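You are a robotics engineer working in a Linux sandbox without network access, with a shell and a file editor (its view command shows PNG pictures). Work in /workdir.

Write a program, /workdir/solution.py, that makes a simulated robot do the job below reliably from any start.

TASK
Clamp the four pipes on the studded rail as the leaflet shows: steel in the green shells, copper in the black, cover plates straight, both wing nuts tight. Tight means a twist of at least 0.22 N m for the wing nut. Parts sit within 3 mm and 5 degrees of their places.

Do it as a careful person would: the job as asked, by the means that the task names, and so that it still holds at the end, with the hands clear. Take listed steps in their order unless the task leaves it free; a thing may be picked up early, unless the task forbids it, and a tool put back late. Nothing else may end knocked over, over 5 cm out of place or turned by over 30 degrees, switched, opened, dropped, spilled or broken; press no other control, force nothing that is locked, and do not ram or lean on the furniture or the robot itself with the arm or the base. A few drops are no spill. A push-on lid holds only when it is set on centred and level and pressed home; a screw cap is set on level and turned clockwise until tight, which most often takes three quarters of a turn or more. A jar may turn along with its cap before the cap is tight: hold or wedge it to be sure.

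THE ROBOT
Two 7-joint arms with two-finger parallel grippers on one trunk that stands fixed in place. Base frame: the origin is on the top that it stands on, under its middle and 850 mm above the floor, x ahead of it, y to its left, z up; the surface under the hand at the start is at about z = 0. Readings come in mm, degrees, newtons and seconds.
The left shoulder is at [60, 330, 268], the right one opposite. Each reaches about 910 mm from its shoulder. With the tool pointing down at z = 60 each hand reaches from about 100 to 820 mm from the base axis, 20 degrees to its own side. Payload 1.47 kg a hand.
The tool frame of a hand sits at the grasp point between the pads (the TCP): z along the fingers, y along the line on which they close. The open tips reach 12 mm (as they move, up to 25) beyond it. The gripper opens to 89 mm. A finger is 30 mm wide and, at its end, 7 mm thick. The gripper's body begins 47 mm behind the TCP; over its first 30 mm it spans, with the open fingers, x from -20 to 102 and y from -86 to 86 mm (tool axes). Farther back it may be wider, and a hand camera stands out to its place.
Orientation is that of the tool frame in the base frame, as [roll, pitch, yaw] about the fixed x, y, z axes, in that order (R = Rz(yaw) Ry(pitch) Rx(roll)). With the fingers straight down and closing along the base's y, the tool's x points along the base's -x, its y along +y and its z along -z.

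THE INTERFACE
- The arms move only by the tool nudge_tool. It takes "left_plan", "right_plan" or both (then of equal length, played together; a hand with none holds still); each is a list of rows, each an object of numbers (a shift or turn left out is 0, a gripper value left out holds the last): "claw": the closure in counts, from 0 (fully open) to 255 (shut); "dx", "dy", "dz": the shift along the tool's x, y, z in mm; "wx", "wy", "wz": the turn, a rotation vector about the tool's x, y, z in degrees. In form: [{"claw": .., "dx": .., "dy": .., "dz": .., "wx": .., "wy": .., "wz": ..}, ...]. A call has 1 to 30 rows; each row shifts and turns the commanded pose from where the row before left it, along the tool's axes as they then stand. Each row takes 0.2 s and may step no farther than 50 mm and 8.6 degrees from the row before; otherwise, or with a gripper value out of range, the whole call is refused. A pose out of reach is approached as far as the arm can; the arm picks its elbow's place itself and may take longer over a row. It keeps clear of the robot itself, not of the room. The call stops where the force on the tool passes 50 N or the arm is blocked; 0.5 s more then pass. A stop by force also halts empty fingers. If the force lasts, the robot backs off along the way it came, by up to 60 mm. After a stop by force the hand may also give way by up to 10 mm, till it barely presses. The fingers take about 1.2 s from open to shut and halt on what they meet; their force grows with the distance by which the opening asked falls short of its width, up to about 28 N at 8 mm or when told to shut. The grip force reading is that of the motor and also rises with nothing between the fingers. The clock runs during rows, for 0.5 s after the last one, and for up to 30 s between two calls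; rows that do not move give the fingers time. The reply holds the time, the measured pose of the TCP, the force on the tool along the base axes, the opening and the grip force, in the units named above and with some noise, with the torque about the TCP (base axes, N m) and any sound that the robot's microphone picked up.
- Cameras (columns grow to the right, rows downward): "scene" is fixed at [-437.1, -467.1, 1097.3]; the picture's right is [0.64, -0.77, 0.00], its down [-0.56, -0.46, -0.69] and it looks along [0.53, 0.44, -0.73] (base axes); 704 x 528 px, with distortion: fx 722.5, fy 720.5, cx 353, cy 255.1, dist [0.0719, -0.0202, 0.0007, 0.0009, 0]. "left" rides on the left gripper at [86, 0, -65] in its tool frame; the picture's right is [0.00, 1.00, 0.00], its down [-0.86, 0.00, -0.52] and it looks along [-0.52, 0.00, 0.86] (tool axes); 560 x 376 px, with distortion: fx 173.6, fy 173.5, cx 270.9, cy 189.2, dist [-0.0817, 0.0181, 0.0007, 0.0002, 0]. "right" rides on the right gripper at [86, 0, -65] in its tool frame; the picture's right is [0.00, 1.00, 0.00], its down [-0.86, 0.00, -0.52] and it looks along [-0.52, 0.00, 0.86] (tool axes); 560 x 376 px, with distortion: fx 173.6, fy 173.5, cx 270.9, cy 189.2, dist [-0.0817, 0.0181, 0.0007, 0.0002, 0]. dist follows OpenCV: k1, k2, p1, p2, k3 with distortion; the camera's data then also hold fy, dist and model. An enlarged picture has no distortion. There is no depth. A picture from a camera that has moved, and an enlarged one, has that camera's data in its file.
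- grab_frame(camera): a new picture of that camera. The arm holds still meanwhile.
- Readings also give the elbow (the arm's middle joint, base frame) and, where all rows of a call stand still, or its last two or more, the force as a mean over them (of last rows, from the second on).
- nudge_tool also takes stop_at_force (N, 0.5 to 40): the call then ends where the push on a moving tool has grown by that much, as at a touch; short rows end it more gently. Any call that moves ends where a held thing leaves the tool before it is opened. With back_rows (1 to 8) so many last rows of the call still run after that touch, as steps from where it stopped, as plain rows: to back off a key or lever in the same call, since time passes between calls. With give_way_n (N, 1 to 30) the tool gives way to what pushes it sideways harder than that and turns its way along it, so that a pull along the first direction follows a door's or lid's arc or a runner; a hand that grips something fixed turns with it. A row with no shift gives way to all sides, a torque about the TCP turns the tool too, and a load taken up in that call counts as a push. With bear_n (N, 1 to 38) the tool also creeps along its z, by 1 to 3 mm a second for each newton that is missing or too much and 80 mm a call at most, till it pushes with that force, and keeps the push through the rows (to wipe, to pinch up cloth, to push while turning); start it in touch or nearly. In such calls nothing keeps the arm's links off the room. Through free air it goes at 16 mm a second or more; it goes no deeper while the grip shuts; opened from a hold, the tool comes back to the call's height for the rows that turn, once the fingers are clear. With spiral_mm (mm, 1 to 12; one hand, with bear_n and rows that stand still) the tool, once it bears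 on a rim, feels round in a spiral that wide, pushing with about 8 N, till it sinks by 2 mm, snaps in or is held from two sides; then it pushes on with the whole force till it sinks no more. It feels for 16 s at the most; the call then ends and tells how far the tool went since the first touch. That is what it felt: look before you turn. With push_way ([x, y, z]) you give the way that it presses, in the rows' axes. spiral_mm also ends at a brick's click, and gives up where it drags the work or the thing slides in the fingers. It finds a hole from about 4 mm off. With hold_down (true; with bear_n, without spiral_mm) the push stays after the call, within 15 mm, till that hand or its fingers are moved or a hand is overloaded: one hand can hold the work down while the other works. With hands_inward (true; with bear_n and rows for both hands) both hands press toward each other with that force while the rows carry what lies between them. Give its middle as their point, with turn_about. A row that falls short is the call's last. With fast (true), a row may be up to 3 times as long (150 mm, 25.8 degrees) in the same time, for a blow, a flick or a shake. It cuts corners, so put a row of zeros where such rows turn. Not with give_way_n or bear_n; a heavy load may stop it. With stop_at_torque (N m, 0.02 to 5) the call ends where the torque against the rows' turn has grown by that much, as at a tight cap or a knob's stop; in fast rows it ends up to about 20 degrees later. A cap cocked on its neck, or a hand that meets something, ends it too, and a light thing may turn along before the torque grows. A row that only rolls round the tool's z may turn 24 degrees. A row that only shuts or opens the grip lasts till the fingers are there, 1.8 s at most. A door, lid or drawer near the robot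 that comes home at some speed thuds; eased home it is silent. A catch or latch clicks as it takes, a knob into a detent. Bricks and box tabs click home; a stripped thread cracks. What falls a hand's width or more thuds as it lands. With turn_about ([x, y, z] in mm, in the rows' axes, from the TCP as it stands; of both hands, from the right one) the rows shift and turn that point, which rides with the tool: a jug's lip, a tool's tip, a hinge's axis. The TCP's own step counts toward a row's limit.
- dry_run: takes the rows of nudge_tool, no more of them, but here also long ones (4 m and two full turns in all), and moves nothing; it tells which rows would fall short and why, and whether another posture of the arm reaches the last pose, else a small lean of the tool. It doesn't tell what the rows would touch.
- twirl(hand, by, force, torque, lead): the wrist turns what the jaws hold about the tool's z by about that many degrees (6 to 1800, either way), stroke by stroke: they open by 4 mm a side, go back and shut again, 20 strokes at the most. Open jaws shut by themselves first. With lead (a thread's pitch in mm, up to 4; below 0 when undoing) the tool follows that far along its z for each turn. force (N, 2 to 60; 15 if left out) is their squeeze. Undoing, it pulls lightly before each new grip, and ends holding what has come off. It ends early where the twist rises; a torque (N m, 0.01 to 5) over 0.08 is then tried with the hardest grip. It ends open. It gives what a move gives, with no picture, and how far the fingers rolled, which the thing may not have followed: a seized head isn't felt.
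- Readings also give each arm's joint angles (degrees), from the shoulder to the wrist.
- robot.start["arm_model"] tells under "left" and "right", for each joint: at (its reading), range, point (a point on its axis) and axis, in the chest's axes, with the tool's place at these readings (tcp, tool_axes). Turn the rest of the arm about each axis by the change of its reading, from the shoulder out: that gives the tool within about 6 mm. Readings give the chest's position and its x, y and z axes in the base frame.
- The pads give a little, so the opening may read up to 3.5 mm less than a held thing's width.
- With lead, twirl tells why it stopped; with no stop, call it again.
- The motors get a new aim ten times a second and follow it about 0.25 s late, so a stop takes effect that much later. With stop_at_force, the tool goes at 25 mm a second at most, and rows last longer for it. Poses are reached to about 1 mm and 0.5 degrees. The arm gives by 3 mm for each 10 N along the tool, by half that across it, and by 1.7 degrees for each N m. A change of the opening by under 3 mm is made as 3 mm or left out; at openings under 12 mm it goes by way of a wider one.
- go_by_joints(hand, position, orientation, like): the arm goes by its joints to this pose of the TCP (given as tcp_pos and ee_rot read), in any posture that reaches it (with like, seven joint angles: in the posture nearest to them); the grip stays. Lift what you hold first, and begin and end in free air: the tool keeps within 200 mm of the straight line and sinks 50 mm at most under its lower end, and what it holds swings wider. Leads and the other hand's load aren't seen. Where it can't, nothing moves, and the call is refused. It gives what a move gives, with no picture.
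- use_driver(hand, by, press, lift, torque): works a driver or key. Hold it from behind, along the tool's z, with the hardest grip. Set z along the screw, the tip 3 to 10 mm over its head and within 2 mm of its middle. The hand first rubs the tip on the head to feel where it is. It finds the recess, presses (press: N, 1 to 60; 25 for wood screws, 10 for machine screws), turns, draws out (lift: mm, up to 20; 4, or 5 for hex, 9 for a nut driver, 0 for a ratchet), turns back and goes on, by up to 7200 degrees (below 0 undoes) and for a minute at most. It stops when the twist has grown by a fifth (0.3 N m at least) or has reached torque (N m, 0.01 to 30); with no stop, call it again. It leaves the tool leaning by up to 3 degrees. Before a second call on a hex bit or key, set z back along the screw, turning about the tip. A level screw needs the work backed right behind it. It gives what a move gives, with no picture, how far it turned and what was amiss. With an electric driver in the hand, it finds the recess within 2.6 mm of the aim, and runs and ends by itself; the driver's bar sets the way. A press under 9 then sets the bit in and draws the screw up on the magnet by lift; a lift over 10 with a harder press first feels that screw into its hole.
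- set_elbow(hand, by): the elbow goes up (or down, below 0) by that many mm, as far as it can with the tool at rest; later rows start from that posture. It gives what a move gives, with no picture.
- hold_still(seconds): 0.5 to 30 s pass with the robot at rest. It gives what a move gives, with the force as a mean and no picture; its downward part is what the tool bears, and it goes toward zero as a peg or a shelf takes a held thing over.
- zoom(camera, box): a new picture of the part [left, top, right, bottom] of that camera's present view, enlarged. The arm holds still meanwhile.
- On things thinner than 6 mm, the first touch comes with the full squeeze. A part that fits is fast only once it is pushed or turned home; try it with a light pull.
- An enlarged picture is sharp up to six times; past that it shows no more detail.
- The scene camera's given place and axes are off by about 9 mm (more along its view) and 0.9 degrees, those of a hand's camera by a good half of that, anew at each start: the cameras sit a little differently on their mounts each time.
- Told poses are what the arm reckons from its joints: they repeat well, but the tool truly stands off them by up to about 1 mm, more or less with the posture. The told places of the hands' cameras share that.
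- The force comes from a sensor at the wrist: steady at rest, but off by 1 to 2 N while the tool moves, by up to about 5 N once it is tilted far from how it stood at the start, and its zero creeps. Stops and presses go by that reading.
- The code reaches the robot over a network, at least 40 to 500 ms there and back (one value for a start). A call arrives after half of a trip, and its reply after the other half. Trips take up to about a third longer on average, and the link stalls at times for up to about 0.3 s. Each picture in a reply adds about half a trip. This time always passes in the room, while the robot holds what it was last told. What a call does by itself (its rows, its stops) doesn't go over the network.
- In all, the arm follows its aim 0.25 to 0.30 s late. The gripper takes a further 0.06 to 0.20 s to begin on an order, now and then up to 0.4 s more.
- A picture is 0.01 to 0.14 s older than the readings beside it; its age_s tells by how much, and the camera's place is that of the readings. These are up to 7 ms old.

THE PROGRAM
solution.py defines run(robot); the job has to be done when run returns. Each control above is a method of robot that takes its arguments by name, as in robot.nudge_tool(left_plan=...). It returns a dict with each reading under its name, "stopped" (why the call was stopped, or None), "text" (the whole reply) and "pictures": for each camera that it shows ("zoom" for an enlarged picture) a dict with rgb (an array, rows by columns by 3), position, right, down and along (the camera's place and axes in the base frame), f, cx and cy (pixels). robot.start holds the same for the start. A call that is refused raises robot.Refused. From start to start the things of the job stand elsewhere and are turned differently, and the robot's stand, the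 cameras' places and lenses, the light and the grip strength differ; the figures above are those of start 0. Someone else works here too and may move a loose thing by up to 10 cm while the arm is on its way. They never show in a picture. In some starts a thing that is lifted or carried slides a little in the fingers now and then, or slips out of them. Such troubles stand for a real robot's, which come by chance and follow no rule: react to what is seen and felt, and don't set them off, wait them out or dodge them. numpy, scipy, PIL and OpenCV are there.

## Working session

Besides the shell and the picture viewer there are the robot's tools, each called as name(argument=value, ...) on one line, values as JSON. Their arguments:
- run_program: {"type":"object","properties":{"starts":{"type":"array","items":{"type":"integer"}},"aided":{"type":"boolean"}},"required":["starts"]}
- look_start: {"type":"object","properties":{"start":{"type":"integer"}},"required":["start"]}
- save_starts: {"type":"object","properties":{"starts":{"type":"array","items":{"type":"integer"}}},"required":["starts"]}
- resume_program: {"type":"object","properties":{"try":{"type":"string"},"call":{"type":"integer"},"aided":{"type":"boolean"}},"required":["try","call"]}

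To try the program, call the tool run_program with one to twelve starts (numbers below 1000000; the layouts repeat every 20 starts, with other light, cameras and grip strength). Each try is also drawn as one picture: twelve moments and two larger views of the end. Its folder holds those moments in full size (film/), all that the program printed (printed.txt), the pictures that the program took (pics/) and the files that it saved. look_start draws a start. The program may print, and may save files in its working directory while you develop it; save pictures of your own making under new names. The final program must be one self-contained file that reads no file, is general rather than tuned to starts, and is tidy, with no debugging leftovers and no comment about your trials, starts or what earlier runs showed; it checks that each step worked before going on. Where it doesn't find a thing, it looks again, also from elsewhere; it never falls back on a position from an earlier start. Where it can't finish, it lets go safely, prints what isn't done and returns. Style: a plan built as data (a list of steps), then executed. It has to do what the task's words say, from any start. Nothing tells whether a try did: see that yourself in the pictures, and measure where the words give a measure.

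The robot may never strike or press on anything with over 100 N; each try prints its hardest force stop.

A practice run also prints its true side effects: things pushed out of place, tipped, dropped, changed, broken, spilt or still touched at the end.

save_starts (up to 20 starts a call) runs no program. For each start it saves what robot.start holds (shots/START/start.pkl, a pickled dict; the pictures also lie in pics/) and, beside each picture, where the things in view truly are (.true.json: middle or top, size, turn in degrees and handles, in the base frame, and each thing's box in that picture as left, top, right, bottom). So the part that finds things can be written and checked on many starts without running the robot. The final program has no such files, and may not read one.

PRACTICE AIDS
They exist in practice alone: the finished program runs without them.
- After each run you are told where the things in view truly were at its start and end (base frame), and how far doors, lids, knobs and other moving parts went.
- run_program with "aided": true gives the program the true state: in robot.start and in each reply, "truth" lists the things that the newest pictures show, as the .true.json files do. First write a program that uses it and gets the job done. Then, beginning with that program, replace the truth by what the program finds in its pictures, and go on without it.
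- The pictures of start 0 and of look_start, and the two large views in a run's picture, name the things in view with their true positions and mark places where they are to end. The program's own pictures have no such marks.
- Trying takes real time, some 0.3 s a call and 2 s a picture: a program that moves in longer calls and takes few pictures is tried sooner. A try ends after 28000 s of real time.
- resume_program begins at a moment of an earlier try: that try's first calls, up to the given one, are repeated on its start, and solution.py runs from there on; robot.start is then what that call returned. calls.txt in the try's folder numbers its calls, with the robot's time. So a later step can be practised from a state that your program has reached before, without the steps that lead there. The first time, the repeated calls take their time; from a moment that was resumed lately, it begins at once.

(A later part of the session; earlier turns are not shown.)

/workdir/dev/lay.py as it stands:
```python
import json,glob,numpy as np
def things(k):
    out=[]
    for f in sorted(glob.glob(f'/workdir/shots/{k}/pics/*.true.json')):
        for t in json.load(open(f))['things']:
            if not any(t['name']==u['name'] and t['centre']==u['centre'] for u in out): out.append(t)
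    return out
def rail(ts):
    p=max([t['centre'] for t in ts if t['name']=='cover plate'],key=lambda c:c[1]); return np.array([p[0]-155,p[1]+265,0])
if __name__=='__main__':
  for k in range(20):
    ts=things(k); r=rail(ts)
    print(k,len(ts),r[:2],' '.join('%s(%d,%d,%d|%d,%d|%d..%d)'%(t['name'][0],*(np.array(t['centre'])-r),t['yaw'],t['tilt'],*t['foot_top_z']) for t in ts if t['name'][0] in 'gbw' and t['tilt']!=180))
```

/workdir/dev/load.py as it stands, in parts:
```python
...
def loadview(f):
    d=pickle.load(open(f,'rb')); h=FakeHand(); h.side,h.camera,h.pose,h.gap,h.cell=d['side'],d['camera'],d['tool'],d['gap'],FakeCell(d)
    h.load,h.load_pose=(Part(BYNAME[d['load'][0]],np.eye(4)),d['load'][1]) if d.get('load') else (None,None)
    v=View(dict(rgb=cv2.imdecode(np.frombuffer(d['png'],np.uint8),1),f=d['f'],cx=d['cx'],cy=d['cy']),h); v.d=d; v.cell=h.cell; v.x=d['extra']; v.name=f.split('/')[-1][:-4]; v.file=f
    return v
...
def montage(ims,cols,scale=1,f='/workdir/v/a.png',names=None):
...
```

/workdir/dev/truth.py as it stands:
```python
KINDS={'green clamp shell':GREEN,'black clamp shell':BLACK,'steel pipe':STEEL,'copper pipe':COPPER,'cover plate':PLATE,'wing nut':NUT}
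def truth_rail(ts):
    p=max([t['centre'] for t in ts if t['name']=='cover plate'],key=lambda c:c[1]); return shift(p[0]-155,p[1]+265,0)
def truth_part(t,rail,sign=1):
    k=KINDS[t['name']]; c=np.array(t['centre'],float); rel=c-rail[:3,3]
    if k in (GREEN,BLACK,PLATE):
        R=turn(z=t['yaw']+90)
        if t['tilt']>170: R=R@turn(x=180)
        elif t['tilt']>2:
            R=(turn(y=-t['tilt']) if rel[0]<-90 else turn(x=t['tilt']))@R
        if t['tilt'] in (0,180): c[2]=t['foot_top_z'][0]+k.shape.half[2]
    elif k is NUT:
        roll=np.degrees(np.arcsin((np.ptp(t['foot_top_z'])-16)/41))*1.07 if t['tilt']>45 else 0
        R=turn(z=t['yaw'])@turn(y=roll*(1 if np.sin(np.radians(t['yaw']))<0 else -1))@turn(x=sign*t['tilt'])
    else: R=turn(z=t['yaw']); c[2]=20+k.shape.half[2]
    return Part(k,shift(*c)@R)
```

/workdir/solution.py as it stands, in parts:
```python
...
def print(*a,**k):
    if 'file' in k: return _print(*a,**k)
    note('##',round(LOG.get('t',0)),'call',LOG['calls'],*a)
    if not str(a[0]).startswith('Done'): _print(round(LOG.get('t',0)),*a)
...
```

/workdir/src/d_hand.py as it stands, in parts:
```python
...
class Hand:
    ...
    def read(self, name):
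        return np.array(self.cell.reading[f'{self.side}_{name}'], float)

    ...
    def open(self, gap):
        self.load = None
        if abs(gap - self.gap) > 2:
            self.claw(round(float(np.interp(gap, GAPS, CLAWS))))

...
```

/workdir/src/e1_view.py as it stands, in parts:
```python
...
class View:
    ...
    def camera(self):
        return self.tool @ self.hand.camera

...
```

```bash
cd /workdir && for r in runs/050_* runs/049_*; do awk -v r=$r '/ take .* pipe/{split($0,a,"at \\["); split(a[2],b," "); o=b[1]+0; big=(o>40||o<-40); t=$0; n=0} big&&/in hand/{n++; if(n==1) printf "%s %s\n", r, substr(t,index(t,"take"),130); if(n==2) print "       ",$0} big&&/##/{print "       ",substr($0,1,120); big=0}' $r/log.txt; done | cut -c1-190; ls runs/050_start203/film
```

```text
runs/050_start200 take 415 steel pipe [100.3 379.5  36.4] left FINAL w 25.0 o 41 at [100.    0.   -7.8] lean 2 -> 0 goal [-24.    0.  134.1] tip 0
          in hand 112 [0. 0. 0.] [0. 0. 0.] gap 24.8 err [-0.2 -3.6  6.5] (yaw -91.0 tilt 133)
        ## 678 call 442 OK
runs/050_start201 take 128 steel pipe [  1.1 269.9  43.6] left FINAL w 25.0 o 41 at [100.    0.   -7.8] lean 6 -> 0 goal [ 24.   -0.1 134.1] tip 0
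          in hand 53 [0. 0. 0.] [0. 0. 0.] gap 24.8 err [ 0.5 -0.3  7. ] (yaw 90.0 tilt 14)
runs/050_start201 take 261 steel pipe [ 96.7 380.1  32.4] left FINAL w 25.0 o 41 at [100.    0.   -7.8] lean 2 -> 0 goal [-24.    0.  134.1] tip 0
          in hand 79 [0. 0. 0.] [0. 0. 0.] gap 24.8 err [ 0.3  6.3 42.2] (yaw 90.0 tilt 31)
        ## 565 call 286 OK
runs/050_start201 take 398 steel pipe [ 95.2 330.3  37.6] left FINAL w 25.0 o 41 at [100.    0.   -7.8] lean 0 -> 0 goal [-24.    0.  134.1] tip 0
          in hand 105 [0. 0. 0.] [0. 0. 0.] gap 24.8 err [-0.4 -2.3  2.1] (yaw -90.0 tilt 35)
        ## 812 call 413 OK
runs/050_start201 take 539 steel pipe [103.3 379.1  35.9] left FINAL w 25.0 o 41 at [100.    0.   -7.8] lean 1 -> 0 goal [-24.    0.  134.1] tip 0
          in hand 136 [0. 0. 0.] [0. 0. 0.] gap 24.8 err [-0.2 -1.1  2. ] (yaw 90.0 tilt 23)
        ## 1092 call 554 OK
runs/050_start203 take 166 steel pipe [ 93.7 273.9  39.5] left FINAL w 25.0 o 41 at [100.    0.   -7.8] lean 1 -> 0 goal [ 24.   -0.  134.1] tip 0
          in hand 69 [0. 0. 0.] [0. 0. 0.] gap 24.8 err [-0.3  0.7  0.4] (yaw -90.0 tilt 7)
        ## 566 call 370 far steel pipe: the steel pipe needs another grip
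        ## 582 call 382 far steel pipe: the steel pipe needs another grip
runs/050_start203 take 395 steel pipe [112.1 272.7  38.2] left FINAL w 25.0 o 41 at [82.3  0.  -1.8] lean 8 -> 15 goal [ 24.   -0.  134.1] tip 0
        ## 624 call 405 far steel pipe: the left arm did not get there: stopped (left hand): the force on the tool passed its li
runs/050_start203 take 697 steel pipe [ 88.6 379.1  36.3] left FINAL w 25.0 o 41 at [100.    0.   -7.8] lean 2 -> 0 goal [-24.    0.  134.1] tip 0
          in hand 225 [0. 0. 0.] [0. 0. 0.] gap 24.8 err [-0.1  1.8  2.5] (yaw -90.0 tilt 13)
        ## 1035 call 723 OK
runs/050_start203 take 817 steel pipe [118.  379.5  36.4] left FINAL w 25.0 o 41 at [100.    0.   -7.8] lean 1 -> 0 goal [-24.    0.  134.1] tip 0
          in hand 242 [0. 0. 0.] [0. 0. 0.] gap 24.8 err [ 0.2 -0.2  4.2] (yaw 90.0 tilt 20)
        ## 1195 call 834 OK
runs/050_start203 take 1075 copper pipe [ -9.2 515.5   7.8] left FINAL w 18.0 o 26 at [-100.     0.    -5.8] lean 0 -> 0 goal [-20.    0.  166.4] ti
          in hand 312 [0. 0. 0.] [0. 0. 0.] gap 17.6 err [-0.3  0.5 -1.1] (yaw -90.0 tilt 150)
        ## 1638 call 1090 OK
        ## 243 call 145 far steel pipe: the fingers did not get hold of the steel pipe
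        ## 250 call 150 far steel pipe: the fingers did not get hold of the steel pipe
runs/050_start206 take 171 steel pipe [ 98.1 301.8  32.6] left FINAL w 25.0 o 41 at [100.    0.   -7.8] lean 1 -> 0 goal [ 24.    0.  134.1] tip 0
          in hand 66 [0. 0. 0.] [0. 0. 0.] gap 24.8 err [-0.1 -0.3  1.4] (yaw -90.0 tilt 2)
runs/050_start206 take 373 steel pipe [ 22.8 379.3  34.6] left FINAL w 25.0 o 41 at [-100.     0.    -7.8] lean 1 -> 0 goal [-24.   -0.1 134.1] tip 
          in hand 108 [0. 0. 0.] [0. 0. 0.] gap 24.8 err [ 0.6 -0.7 -0.6] (yaw 90.0 tilt 154)
        ## 672 call 387 OK
        ## 762 call 443 far steel pipe: the steel pipe needs another grip
        ## 786 call 454 far steel pipe: the fingers did not get hold of the steel pipe
        ## 792 call 457 far steel pipe: the steel pipe needs another grip
        ## 802 call 463 far steel pipe: the fingers did not get hold of the steel pipe
        ## 810 call 468 far steel pipe: the fingers did not get hold of the steel pipe
runs/050_start206 take 501 steel pipe [  6.9 300.5  31.2] left FINAL w 25.0 o 41 at [-100.     0.    -7.8] lean 0 -> 0 goal [ 24.    0.  134.1] tip 
          in hand 144 [0. 0. 0.] [0. 0. 0.] gap 24.8 err [-0.4  1.1 -1.4] (yaw 90.0 tilt 149)
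runs/050_start206 take 571 steel pipe [104.7 330.7  36.7] left FINAL w 25.0 o 41 at [100.    0.   -7.8] lean 1 -> 0 goal [-24.   -0.1 134.1] tip 0
          in hand 163 [0. 0. 0.] [0. 0. 0.] gap 24.8 err [ 0.2 -0.3  0.3] (yaw 90.0 tilt 106)
        ## 1014 call 597 OK
runs/050_start209 take 136 steel pipe [ 83.6 378.6  36.2] left FINAL w 25.0 o 41 at [100.    0.   -7.8] lean 1 -> 0 goal [-24.    0.  134.1] tip 0
          in hand 53 [0. 0. 0.] [0. 0. 0.] gap 24.8 err [-0.7 -2.   0.2] (yaw -90.0 tilt 142)
        ## 235 call 153 OK
runs/050_start209 take 284 steel pipe [ 54.8 301.   32.5] left FINAL w 25.0 o 41 at [100.    0.   -7.8] lean 0 -> 0 goal [ 24.   -0.  134.1] tip 0
          in hand 83 [0. 0. 0.] [0. 0. 0.] gap 24.8 err [-0.9 -1.2 -0.1] (yaw 90.0 tilt 135)
runs/050_start209 take 299 steel pipe [ 17.6 329.4  36.9] left FINAL w 25.0 o 41 at [-100.     0.    -7.8] lean 1 -> 0 goal [-24.    0.  134.1] tip 
          in hand 85 [0. 0. 0.] [0. 0. 0.] gap 24.8 err [-0.8 -0.   1. ] (yaw -90.0 tilt 10)
        ## 500 call 321 OK
runs/050_start209 take 522 copper pipe [119.4 380.   27.7] left FINAL w 18.0 o 34 at [100.    0.   -7.8] lean 0 -> 0 goal [ 20.   -0.  166.4] tip 0
          in hand 134 [0. 0. 0.] [0. 0. 0.] gap 17.6 err [-0.6 -0.3 -1.3] (yaw -90.0 tilt 15)
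runs/049_start201 take 128 steel pipe [ 57.5 300.4  32.5] left FINAL w 25.0 o 41 at [100.    0.   -7.8] lean 0 -> 0 goal [ 24.   -0.2 134.1] tip 0
          in hand 8 [0. 0. 0.] [0. 0. 0.] gap 24.5 err [ 0.1 -2.4  3.3] (yaw -90.0 tilt 2)
        ## 278 call 143 Done: far steel pipe
00_0s.png
01_55s.png
02_110s.png
03_162s.png
04_254s.png
05_395s.png
06_605s.png
07_788s.png
08_971s.png
09_1135s.png
10_1395s.png
11_1638s.png
```

```bash
cd /workdir && cat > /tmp/p_look.py <<'EOF'
import numpy as np
def run(robot):
    print({k:v for k,v in robot.start.items() if k.startswith('left_') })
    r=robot.grab_frame(camera='left'); print([t for t in (r['truth']['things'] if isinstance(r['truth'],dict) else r['truth']) if 'steel' in t['name']]); print(r.get('left_wrist_torque'))
    r=robot.grab_frame(camera='scene'); print([t for t in (r['truth']['things'] if isinstance(r['truth'],dict) else r['truth']) if 'steel' in t['name']])
    r=robot.hold_still(seconds=1); print(r['left_wrist_torque'],r['left_force'])
EOF
cp /tmp/p_look.py solution.py
```

```text
(no output)
```

resume_program(try="050_start203", call=403, aided=true)

```text
start 203: the program ran to its end; ended at 630 s after 3 calls; force stops 2, the hardest at 50 N; side effects: pc steel0 is still touched; picture: runs/051_start203/film.png
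truly, at the start (base frame, mm): green clamp shell middle [121.0, 176.0, 19.0], turned -118.0 degrees; green clamp shell middle [121.0, -103.0, 19.0], turned 110.0 degrees; green clamp shell middle [190.0, -170.0, 21.0], turned -90.0 degrees; green clamp shell middle [190.0, -240.0, 21.0], turned -90.0 degrees; steel pipe middle [290.0, 395.0, 32.0], turned 0.0 degrees; steel pipe middle [290.0, 451.0, 32.0], turned 0.0 degrees; black clamp shell middle [291.0, -30.0, 19.0], turned -90.0 degrees; black clamp shell middle [486.0, -118.0, 19.0], turned -13.0 degrees; black clamp shell middle [291.0, -170.0, 19.0], turned -90.0 degrees; black clamp shell middle [291.0, -240.0, 19.0], turned -90.0 degrees; copper pipe middle [290.0, 504.0, 29.0], turned 0.0 degrees; copper pipe middle [290.0, 554.0, 29.0], turned 0.0 degrees; cover plate middle [390.0, -115.0, 24.0], turned -90.0 degrees; cover plate middle [390.0, -180.0, 24.0], turned -90.0 degrees; wing nut middle [404.0, -288.0, 9.0], turned 146.0 degrees; wing nut middle [496.0, -265.0, 20.0], turned 60.0 degrees
truly, at the end (base frame, mm): green clamp shell middle [234.0, 88.0, 125.0], turned -90.0 degrees; green clamp shell middle [234.0, 212.0, 125.0], turned 90.0 degrees; green clamp shell middle [190.0, -170.0, 21.0], turned -90.0 degrees; green clamp shell middle [190.0, -240.0, 21.0], turned -90.0 degrees; steel pipe middle [429.0, 438.0, 112.0], turned 175.0 degrees; steel pipe middle [292.0, 395.0, 32.0], turned 180.0 degrees; black clamp shell middle [291.0, -30.0, 19.0], turned -90.0 degrees; black clamp shell middle [486.0, -118.0, 19.0], turned -13.0 degrees; black clamp shell middle [291.0, -170.0, 19.0], turned -90.0 degrees; black clamp shell middle [291.0, -240.0, 19.0], turned -90.0 degrees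; copper pipe middle [290.0, 504.0, 29.0], turned 0.0 degrees; copper pipe middle [290.0, 554.0, 29.0], turned 0.0 degrees; cover plate middle [390.0, -115.0, 24.0], turned -90.0 degrees; cover plate middle [390.0, -180.0, 24.0], turned -90.0 degrees; wing nut middle [404.0, -288.0, 9.0], turned 146.0 degrees; wing nut middle [494.0, -268.0, 20.0], turned 61.0 degrees
{'left_tcp_pos': [461.9, 434.7, 167.8], 'left_ee_rot': [-177.8, 6.2, -0.7], 'left_force': [1.4, 1.1, 0.7], 'left_wrist_torque': [0.18, 0.09, -0.12], 'left_finger_gap': 24.8, 'left_finger_force': 19.7, 'left_joint angles': [-5.6, -2.0, -7.3, 128.6, -4.5, 59.0, -11.2], 'left_elbow': [101.0, 340.9, 563.0]}
[{'name': 'steel pipe', 'centre': [430.0, 438.0, 111.0], 'size': [220.0, 25.0, 25.0], 'yaw': 175.0, 'tilt': 60, 'foot_top_z': [10.0, 212.0]}, {'name': 'steel pipe', 'centre': [292.0, 395.0, 32.0], 'size': [220.0, 25.0, 25.0], 'yaw': 180.0, 'tilt': 0, 'foot_top_z': [20.0, 45.0]}]
None
[{'name': 'steel pipe', 'centre': [429.0, 438.0, 111.0], 'size': [220.0, 25.0, 25.0], 'yaw': 175.0, 'tilt': 60, 'foot_top_z': [10.0, 213.0]}, {'name': 'steel pipe', 'centre': [292.0, 395.0, 32.0], 'size': [220.0, 25.0, 25.0], 'yaw': 180.0, 'tilt': 0, 'foot_top_z': [20.0, 45.0]}]
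[0.29, -0.19, -0.19] [2.0, 1.3, -0.4]
```

```bash
cd /workdir && grep -B4 "117.8 273.9  22.8\] yaw" runs/050_start203/log.txt | cut -c1-160; cat > /tmp/m1.py <<'EOF'
exec(open('/workdir/dev/load.py').read())
vs=[loadview(f) for n in range(95,99) for f in glob.glob('runs/050_start203/v%03d*'%n)]
for v in vs: print(v.name,(v.camera[:3,3]-v.cell.board[:3,3]).round(),v.rgb.shape)
montage([v.rgb for v in vs],2,names=[v.name for v in vs])
EOF
python3 /tmp/m1.py; grep -h " locate " runs/050_*/log.txt | cut -c1-170
```

```text
   cap ['v095_viewcaps-l', 'v097_viewcaps-l'] [-43.3 -13.4 -40. ] q 0.00
   cap ['v096_viewcaps-l', 'v098_viewcaps-l'] [-0.9  3.   6.2] q 0.58
   cap ['v095_viewcaps-l', 'v097_viewcaps-l'] [-7.2 -2.6 -8.8] q 0.00
   cap ['v096_viewcaps-l', 'v098_viewcaps-l'] [1.6 1.  0.8] q 1.15
  locate steel pipe [116.2 269.5  30. ] 0.0 -> [117.8 273.9  22.8] yaw -0.2 pitch 7.5 q 1.15 err [  4.1   0.9 -17.2] (yaw -180.0 tilt 22)
v095_viewcaps-l [ 31. 294. 313.] (375, 560, 3)
v096_viewcaps-l [ 31. 294. 313.] (375, 560, 3)
v097_viewcaps-l [122. 293. 313.] (375, 560, 3)
v098_viewcaps-l [122. 293. 313.] (375, 560, 3)
  locate copper pipe [ 56.9 354.2  30. ] 0.0 -> [ 53.7 354.   31.3] yaw -0.9 pitch 2.0 q 0.70 err [-0.8 -0.6  2.3] (yaw 0.0 tilt 0)
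  locate copper pipe [ 56.9 404.2  30. ] 0.0 -> [ 54.7 403.2  31.8] yaw -1.4 pitch 1.9 q 0.71 err [ 0.2 -1.4  2.8] (yaw 0.0 tilt 0)
  locate steel pipe [ 14.4 477.7  30. ] 9.0 -> [  2.8 482.3  13.1] yaw 8.1 pitch -0.8 q 1.23 err [2.3 0.7 0.1] (yaw 8.0 tilt 118)
  locate steel pipe [213.4 509.9  30. ] 132.0 -> [233.4 525.6  13. ] yaw 132.4 pitch 2.4 q 0.93 err [5.8 0.  0. ] (yaw -51.0 tilt 69)
  locate steel pipe [ 94.5 379.8  30. ] 0.0 -> [100.3 379.5  36.4] yaw -0.9 pitch 1.7 q 1.06 err [-0.2 -0.1  0.4] (yaw 0.0 tilt 131)
  locate copper pipe [ -2.6 465.6  30. ] 39.0 -> [ -5.4 471.8  15.2] yaw 42.0 pitch -2.8 q 1.22 err [ 0.1  0.2 -0.8] (yaw 43.0 tilt 130)
  locate steel pipe [ 16.6 266.1  30. ] 177.0 -> [  1.1 269.9  43.6] yaw 174.5 pitch 5.5 q 0.76 err [-0.6 -3.5  4.6] (yaw -4.0 tilt 14)
  locate steel pipe [ 66.7 379.5  30. ] 0.0 -> [ 70.1 380.1  34.8] yaw -0.1 pitch 0.6 q 1.36 err [ 1.5  0.6 -1.2] (yaw 180.0 tilt 15)
  locate steel pipe [ 97.2 376.3  30. ] 0.0 -> [ 96.7 380.1  32.4] yaw -0.1 pitch 2.0 q 1.11 err [ 1.1  0.7 -3.6] (yaw 180.0 tilt 15)
  locate steel pipe [ 51.6 330.7  30. ] 0.0 -> [ 51.9 331.   36.8] yaw -0.3 pitch 1.3 q 1.38 err [ 0.3  0.6 -0.2] (yaw 0.0 tilt 35)
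  locate steel pipe [ 88.1 328.3  30. ] 0.0 -> [ 95.2 330.3  37.6] yaw -0.1 pitch 0.5 q 1.36 err [ 1.5 -0.1  0.6] (yaw 0.0 tilt 35)
  locate steel pipe [ 65.  380.2  30. ] 0.0 -> [ 66.1 380.1  35.1] yaw -0.4 pitch 0.4 q 1.45 err [ 0.4  0.7 -0.9] (yaw 180.0 tilt 23)
  locate steel pipe [ 71.4 377.8  30. ] 0.0 -> [ 75.1 380.   35.4] yaw -0.3 pitch 0.7 q 1.37 err [ 0.5  0.5 -0.6] (yaw 180.0 tilt 23)
  locate steel pipe [102.3 376.4  30. ] 0.0 -> [103.3 379.1  35.9] yaw -0.2 pitch 0.5 q 1.10 err [ 0.7 -0.3 -0.1] (yaw 180.0 tilt 22)
  locate copper pipe [ -0.7 327.2  30. ] 177.0 -> [ -0.8 327.4  28.3] yaw 176.2 pitch 3.9 q 1.41 err [ 0.6 -1.  -0.7] (yaw -4.0 tilt 45)
  locate steel pipe [ 36.8 267.3  30. ] 0.0 -> [ 44.6 273.5  42.2] yaw 0.4 pitch 1.9 q 0.93 err [-1.1  0.4  2.2] (yaw 0.0 tilt 6)
  locate steel pipe [ 49.3 273.6  30. ] 0.0 -> [ 65.3 273.8  36.6] yaw 0.4 pitch -2.7 q 1.09 err [ 0.6  0.7 -3.4] (yaw 0.0 tilt 7)
  locate steel pipe [ 85.1 276.3  30. ] 0.0 -> [ 93.7 273.9  39.5] yaw 0.1 pitch -0.8 q 1.45 err [ 0.   0.9 -0.5] (yaw 0.0 tilt 8)
  locate steel pipe [ 94.4 271.1  30. ] 0.0 -> [ 85.7 273.6  38.7] yaw -0.1 pitch 0.7 q 1.54 err [-0.   0.6 -1.3] (yaw 180.0 tilt 23)
  locate steel pipe [116.2 269.5  30. ] 0.0 -> [117.8 273.9  22.8] yaw -0.2 pitch 7.5 q 1.15 err [  4.1   0.9 -17.2] (yaw -180.0 tilt 22)
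  locate steel pipe [103.2 274.2  30. ] 0.0 -> [112.1 272.7  38.2] yaw 0.0 pitch 6.8 q 1.51 err [ 0.4 -0.3 -1.8] (yaw -180.0 tilt 25)
  locate steel pipe [241.6 290.8  30. ] 168.0 -> [242.  289.8  23.8] yaw 168.0 pitch 0.0 q 0.53 err [  6.3  -6.3 -50.2] (yaw 172.0 tilt 33)
  locate steel pipe [240.5 288.9  30. ] 168.0 -> [240.5 287.9  22. ] yaw 168.0 pitch 0.0 q 0.32 err [  4.7  -8.1 -52. ] (yaw 172.0 tilt 33)
  locate steel pipe [236.  280.6  30. ] 165.0 -> [238.9 277.4  28.8] yaw 165.0 pitch 0.0 q 0.65 err [  3.2 -18.7 -45.2] (yaw 172.0 tilt 33)
  locate steel pipe [216.5 280.5  30. ] 159.0 -> [227.6 275.   24.5] yaw 159.0 pitch 0.0 q 0.20 err [  0.9 -13.1 -46.5] (yaw 164.0 tilt 29)
  locate steel pipe [220.8 262.3  30. ] 150.0 -> [220.4 260.9  24.5] yaw 150.0 pitch 0.0 q 0.47 err [ -6.4 -27.2 -46.5] (yaw 164.0 tilt 29)
  locate steel pipe [223.3 283.4  30. ] 162.0 -> [229.4 282.   22.6] yaw 162.0 pitch 0.0 q 0.41 err [  3.7  -5.  -48.4] (yaw 163.0 tilt 25)
  locate steel pipe [218.8 274.9  30. ] 156.0 -> [225.6 273.1  22.6] yaw 156.0 pitch 0.0 q 0.22 err [ -0.1 -13.9 -48.4] (yaw 163.0 tilt 25)
  locate steel pipe [223.9 270.7  30. ] 159.0 -> [225.3 268.6  22.6] yaw 159.0 pitch 0.0 q 0.59 err [  2.5  -5.5 -46.4] (yaw 160.0 tilt 45)
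  locate steel pipe [213.1 249.4  30. ] 147.0 -> [218.7 252.8  25.9] yaw 147.5 pitch -1.1 q 0.60 err [ -1.  -11.2 -42.1] (yaw 153.0 tilt 61)
  locate steel pipe [220.7 262.8  30. ] 150.0 -> [217.8 257.6  57.9] yaw 146.6 pitch -18.1 q 1.67 err [-1.   0.6 -0.1] (yaw 146.0 tilt 52)
  locate steel pipe [ 80.6 378.6  30. ] 0.0 -> [ 88.6 379.1  36.3] yaw 0.2 pitch -2.3 q 1.31 err [ 0.9 -0.   0.3] (yaw 0.0 tilt 12)
  locate steel pipe [116.5 383.5  30. ] 0.0 -> [118.  379.5  36.4] yaw -1.2 pitch 1.5 q 1.55 err [0.3 0.5 0.4] (yaw 179.0 tilt 21)
  locate copper pipe [ -9.3 507.8  30. ] 177.0 -> [ -9.2 515.5   7.8] yaw 178.5 pitch -0.0 q 0.74 err [-1.   1.4 -1.2] (yaw -2.0 tilt 150)
  locate steel pipe [ 41.3 330.7  30. ] 0.0 -> [ 49.1 331.3  25.1] yaw -0.2 pitch -6.2 q 0.81 err [ -2.2   0.8 -11.9] (yaw 0.0 tilt 133)
  locate steel pipe [ 93.8 297.4  30. ] 0.0 -> [ 98.1 301.8  32.6] yaw -0.6 pitch -0.9 q 1.32 err [ 0.8 -0.7  0.6] (yaw 0.0 tilt 0)
  locate steel pipe [153.  332.5  30. ] 0.0 -> [154.3 331.6  34.2] yaw 0.5 pitch -5.6 q 1.36 err [-1.   0.1 -0.8] (yaw 1.0 tilt 132)
  locate steel pipe [ 54.2 246.1  30. ] 6.0 -> [ 56.  254.   39.8] yaw 6.9 pitch 3.8 q 1.40 err [-0.3 -0.5 -0.2] (yaw -172.0 tilt 7)
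  locate steel pipe [ 23.8 381.2  30. ] 0.0 -> [ 22.8 379.3  34.6] yaw 0.0 pitch -1.1 q 1.49 err [-0.4 -0.2 -1.4] (yaw 0.0 tilt 155)
  locate steel pipe [ 47.  329.2  30. ] 0.0 -> [ 52.  330.6  43.7] yaw -0.2 pitch -4.6 q 1.03 err [1.8 0.1 6.7] (yaw 180.0 tilt 103)
  locate steel pipe [ 42.2 330.1  30. ] 0.0 -> [ 49.5 331.1  39.2] yaw -0.3 pitch 1.9 q 0.96 err [-0.8  0.6  2.2] (yaw 180.0 tilt 106)
  locate steel pipe [ 16.1 301.   30. ] 0.0 -> [  6.9 300.5  31.2] yaw 0.0 pitch 0.0 q 1.34 err [ 0.6 -1.  -0.8] (yaw -1.0 tilt 150)
  locate steel pipe [ 73.1 326.6  30. ] 0.0 -> [ 77.7 330.2  37.4] yaw -0.1 pitch -1.3 q 1.23 err [ 1.4 -0.2  0.4] (yaw 180.0 tilt 107)
  locate steel pipe [100.6 331.7  30. ] 0.0 -> [104.7 330.7  36.7] yaw -0.4 pitch -0.6 q 1.27 err [-0.5  0.2 -0.3] (yaw 180.0 tilt 107)
  locate copper pipe [-10.7 245.8  30. ] 3.0 -> [-11.  246.3  28.8] yaw 3.0 pitch -1.0 q 1.00 err [-1.3  0.8 -0.2] (yaw 4.0 tilt 0)
  locate steel pipe [ 86.  377.4  30. ] 0.0 -> [ 83.6 378.6  36.2] yaw -0.3 pitch 1.0 q 1.11 err [-0.9 -0.3  0.2] (yaw 0.0 tilt 142)
  locate steel pipe [142.2 297.7  30. ] 0.0 -> [113.6 300.5  31.7] yaw -1.3 pitch 3.5 q 1.17 err [-1.  -0.4 -0.3] (yaw 179.0 tilt 135)
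  locate steel pipe [  8.7 329.5  30. ] 0.0 -> [ 17.6 329.4  36.9] yaw -0.2 pitch -0.7 q 1.70 err [-0.9 -0.5 -0.1] (yaw -180.0 tilt 9)
  locate steel pipe [ -6.8 326.1  30. ] 3.0 -> [  6.6 319.1  43.8] yaw 5.6 pitch -3.1 q 1.29 err [-0.9  0.2 -0.2] (yaw 6.0 tilt 135)
  locate copper pipe [ 35.9 377.8  30. ] 0.0 -> [ 34.  377.8  27. ] yaw 0.4 pitch -0.9 q 0.80 err [-0.5 -0.2 -2. ] (yaw 0.0 tilt 15)
  locate copper pipe [116.2 378.9  30. ] 0.0 -> [119.4 380.   27.7] yaw 0.4 pitch 0.4 q 1.32 err [-1.2  0.1 -1.3] (yaw 1.0 tilt 15)
```

View /workdir/v/a.png

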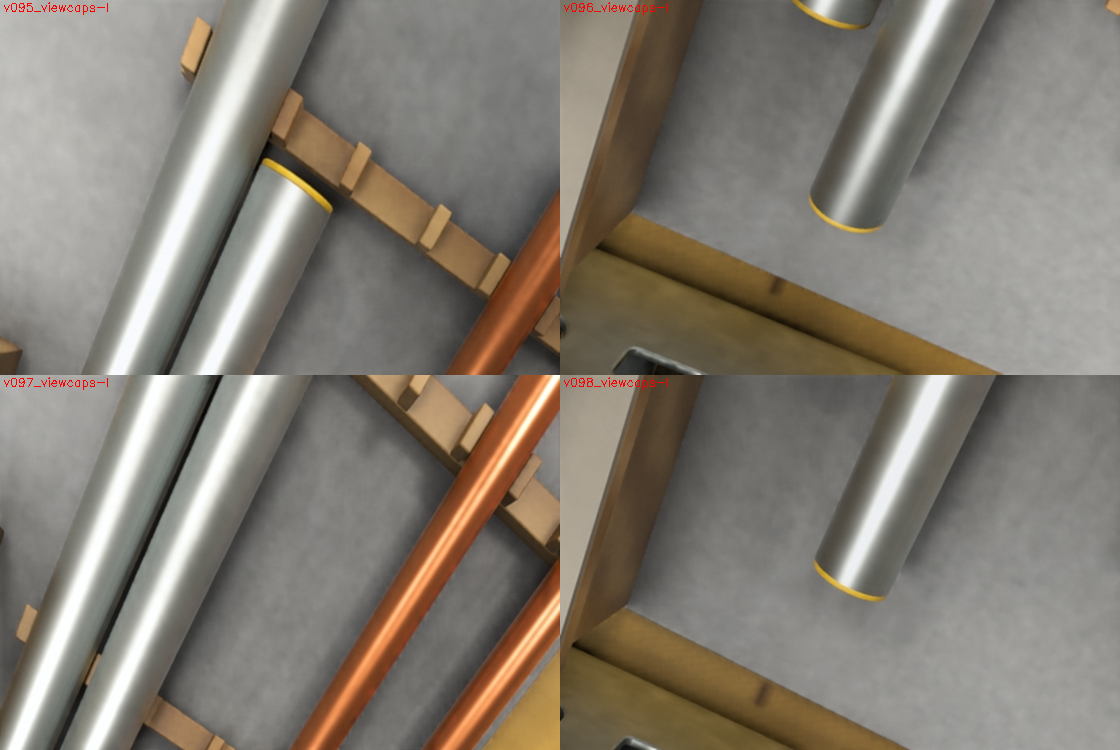

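```bash
cd /workdir; ls; wc -l src/*.py; cat dev/mk.sh; ls bak runs | tail -60
```

```text
bak
dev
pics
runs
shots
solution.py
src
start0
v
    93 src/a_head.py
   122 src/b_arm.py
   281 src/c_shapes.py
   297 src/d_hand.py
   161 src/e1_view.py
   155 src/e2_fit.py
   260 src/e3_find.py
   152 src/e4_setup.py
   308 src/f_choose.py
   260 src/g_handle.py
   143 src/h_job.py
  2232 total
#!/bin/bash
cd /workdir; cat src/*.py "$@" > solution.py
038_start136
038_start137
038_start138
038_start139
038_start140
038_start143
038_start144
038_start145
039_start136
040_start141
040_start142
040_start146
040_start147
040_start149
040_start150
040_start151
040_start152
040_start153
040_start154
040_start156
040_start159
041_start162
041_start163
041_start164
041_start165
041_start166
041_start169
041_start172
041_start173
041_start174
041_start176
041_start178
041_start196
042_start200
042_start201
042_start202
042_start203
042_start204
042_start205
042_start206
042_start207
042_start208
042_start209
042_start210
042_start211
044_start206
045_start200
046_start200
047_start206
048_start200
048_start201
048_start206
048_start209
049_start201
050_start200
050_start201
050_start203
050_start206
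050_start209
051_start203
```

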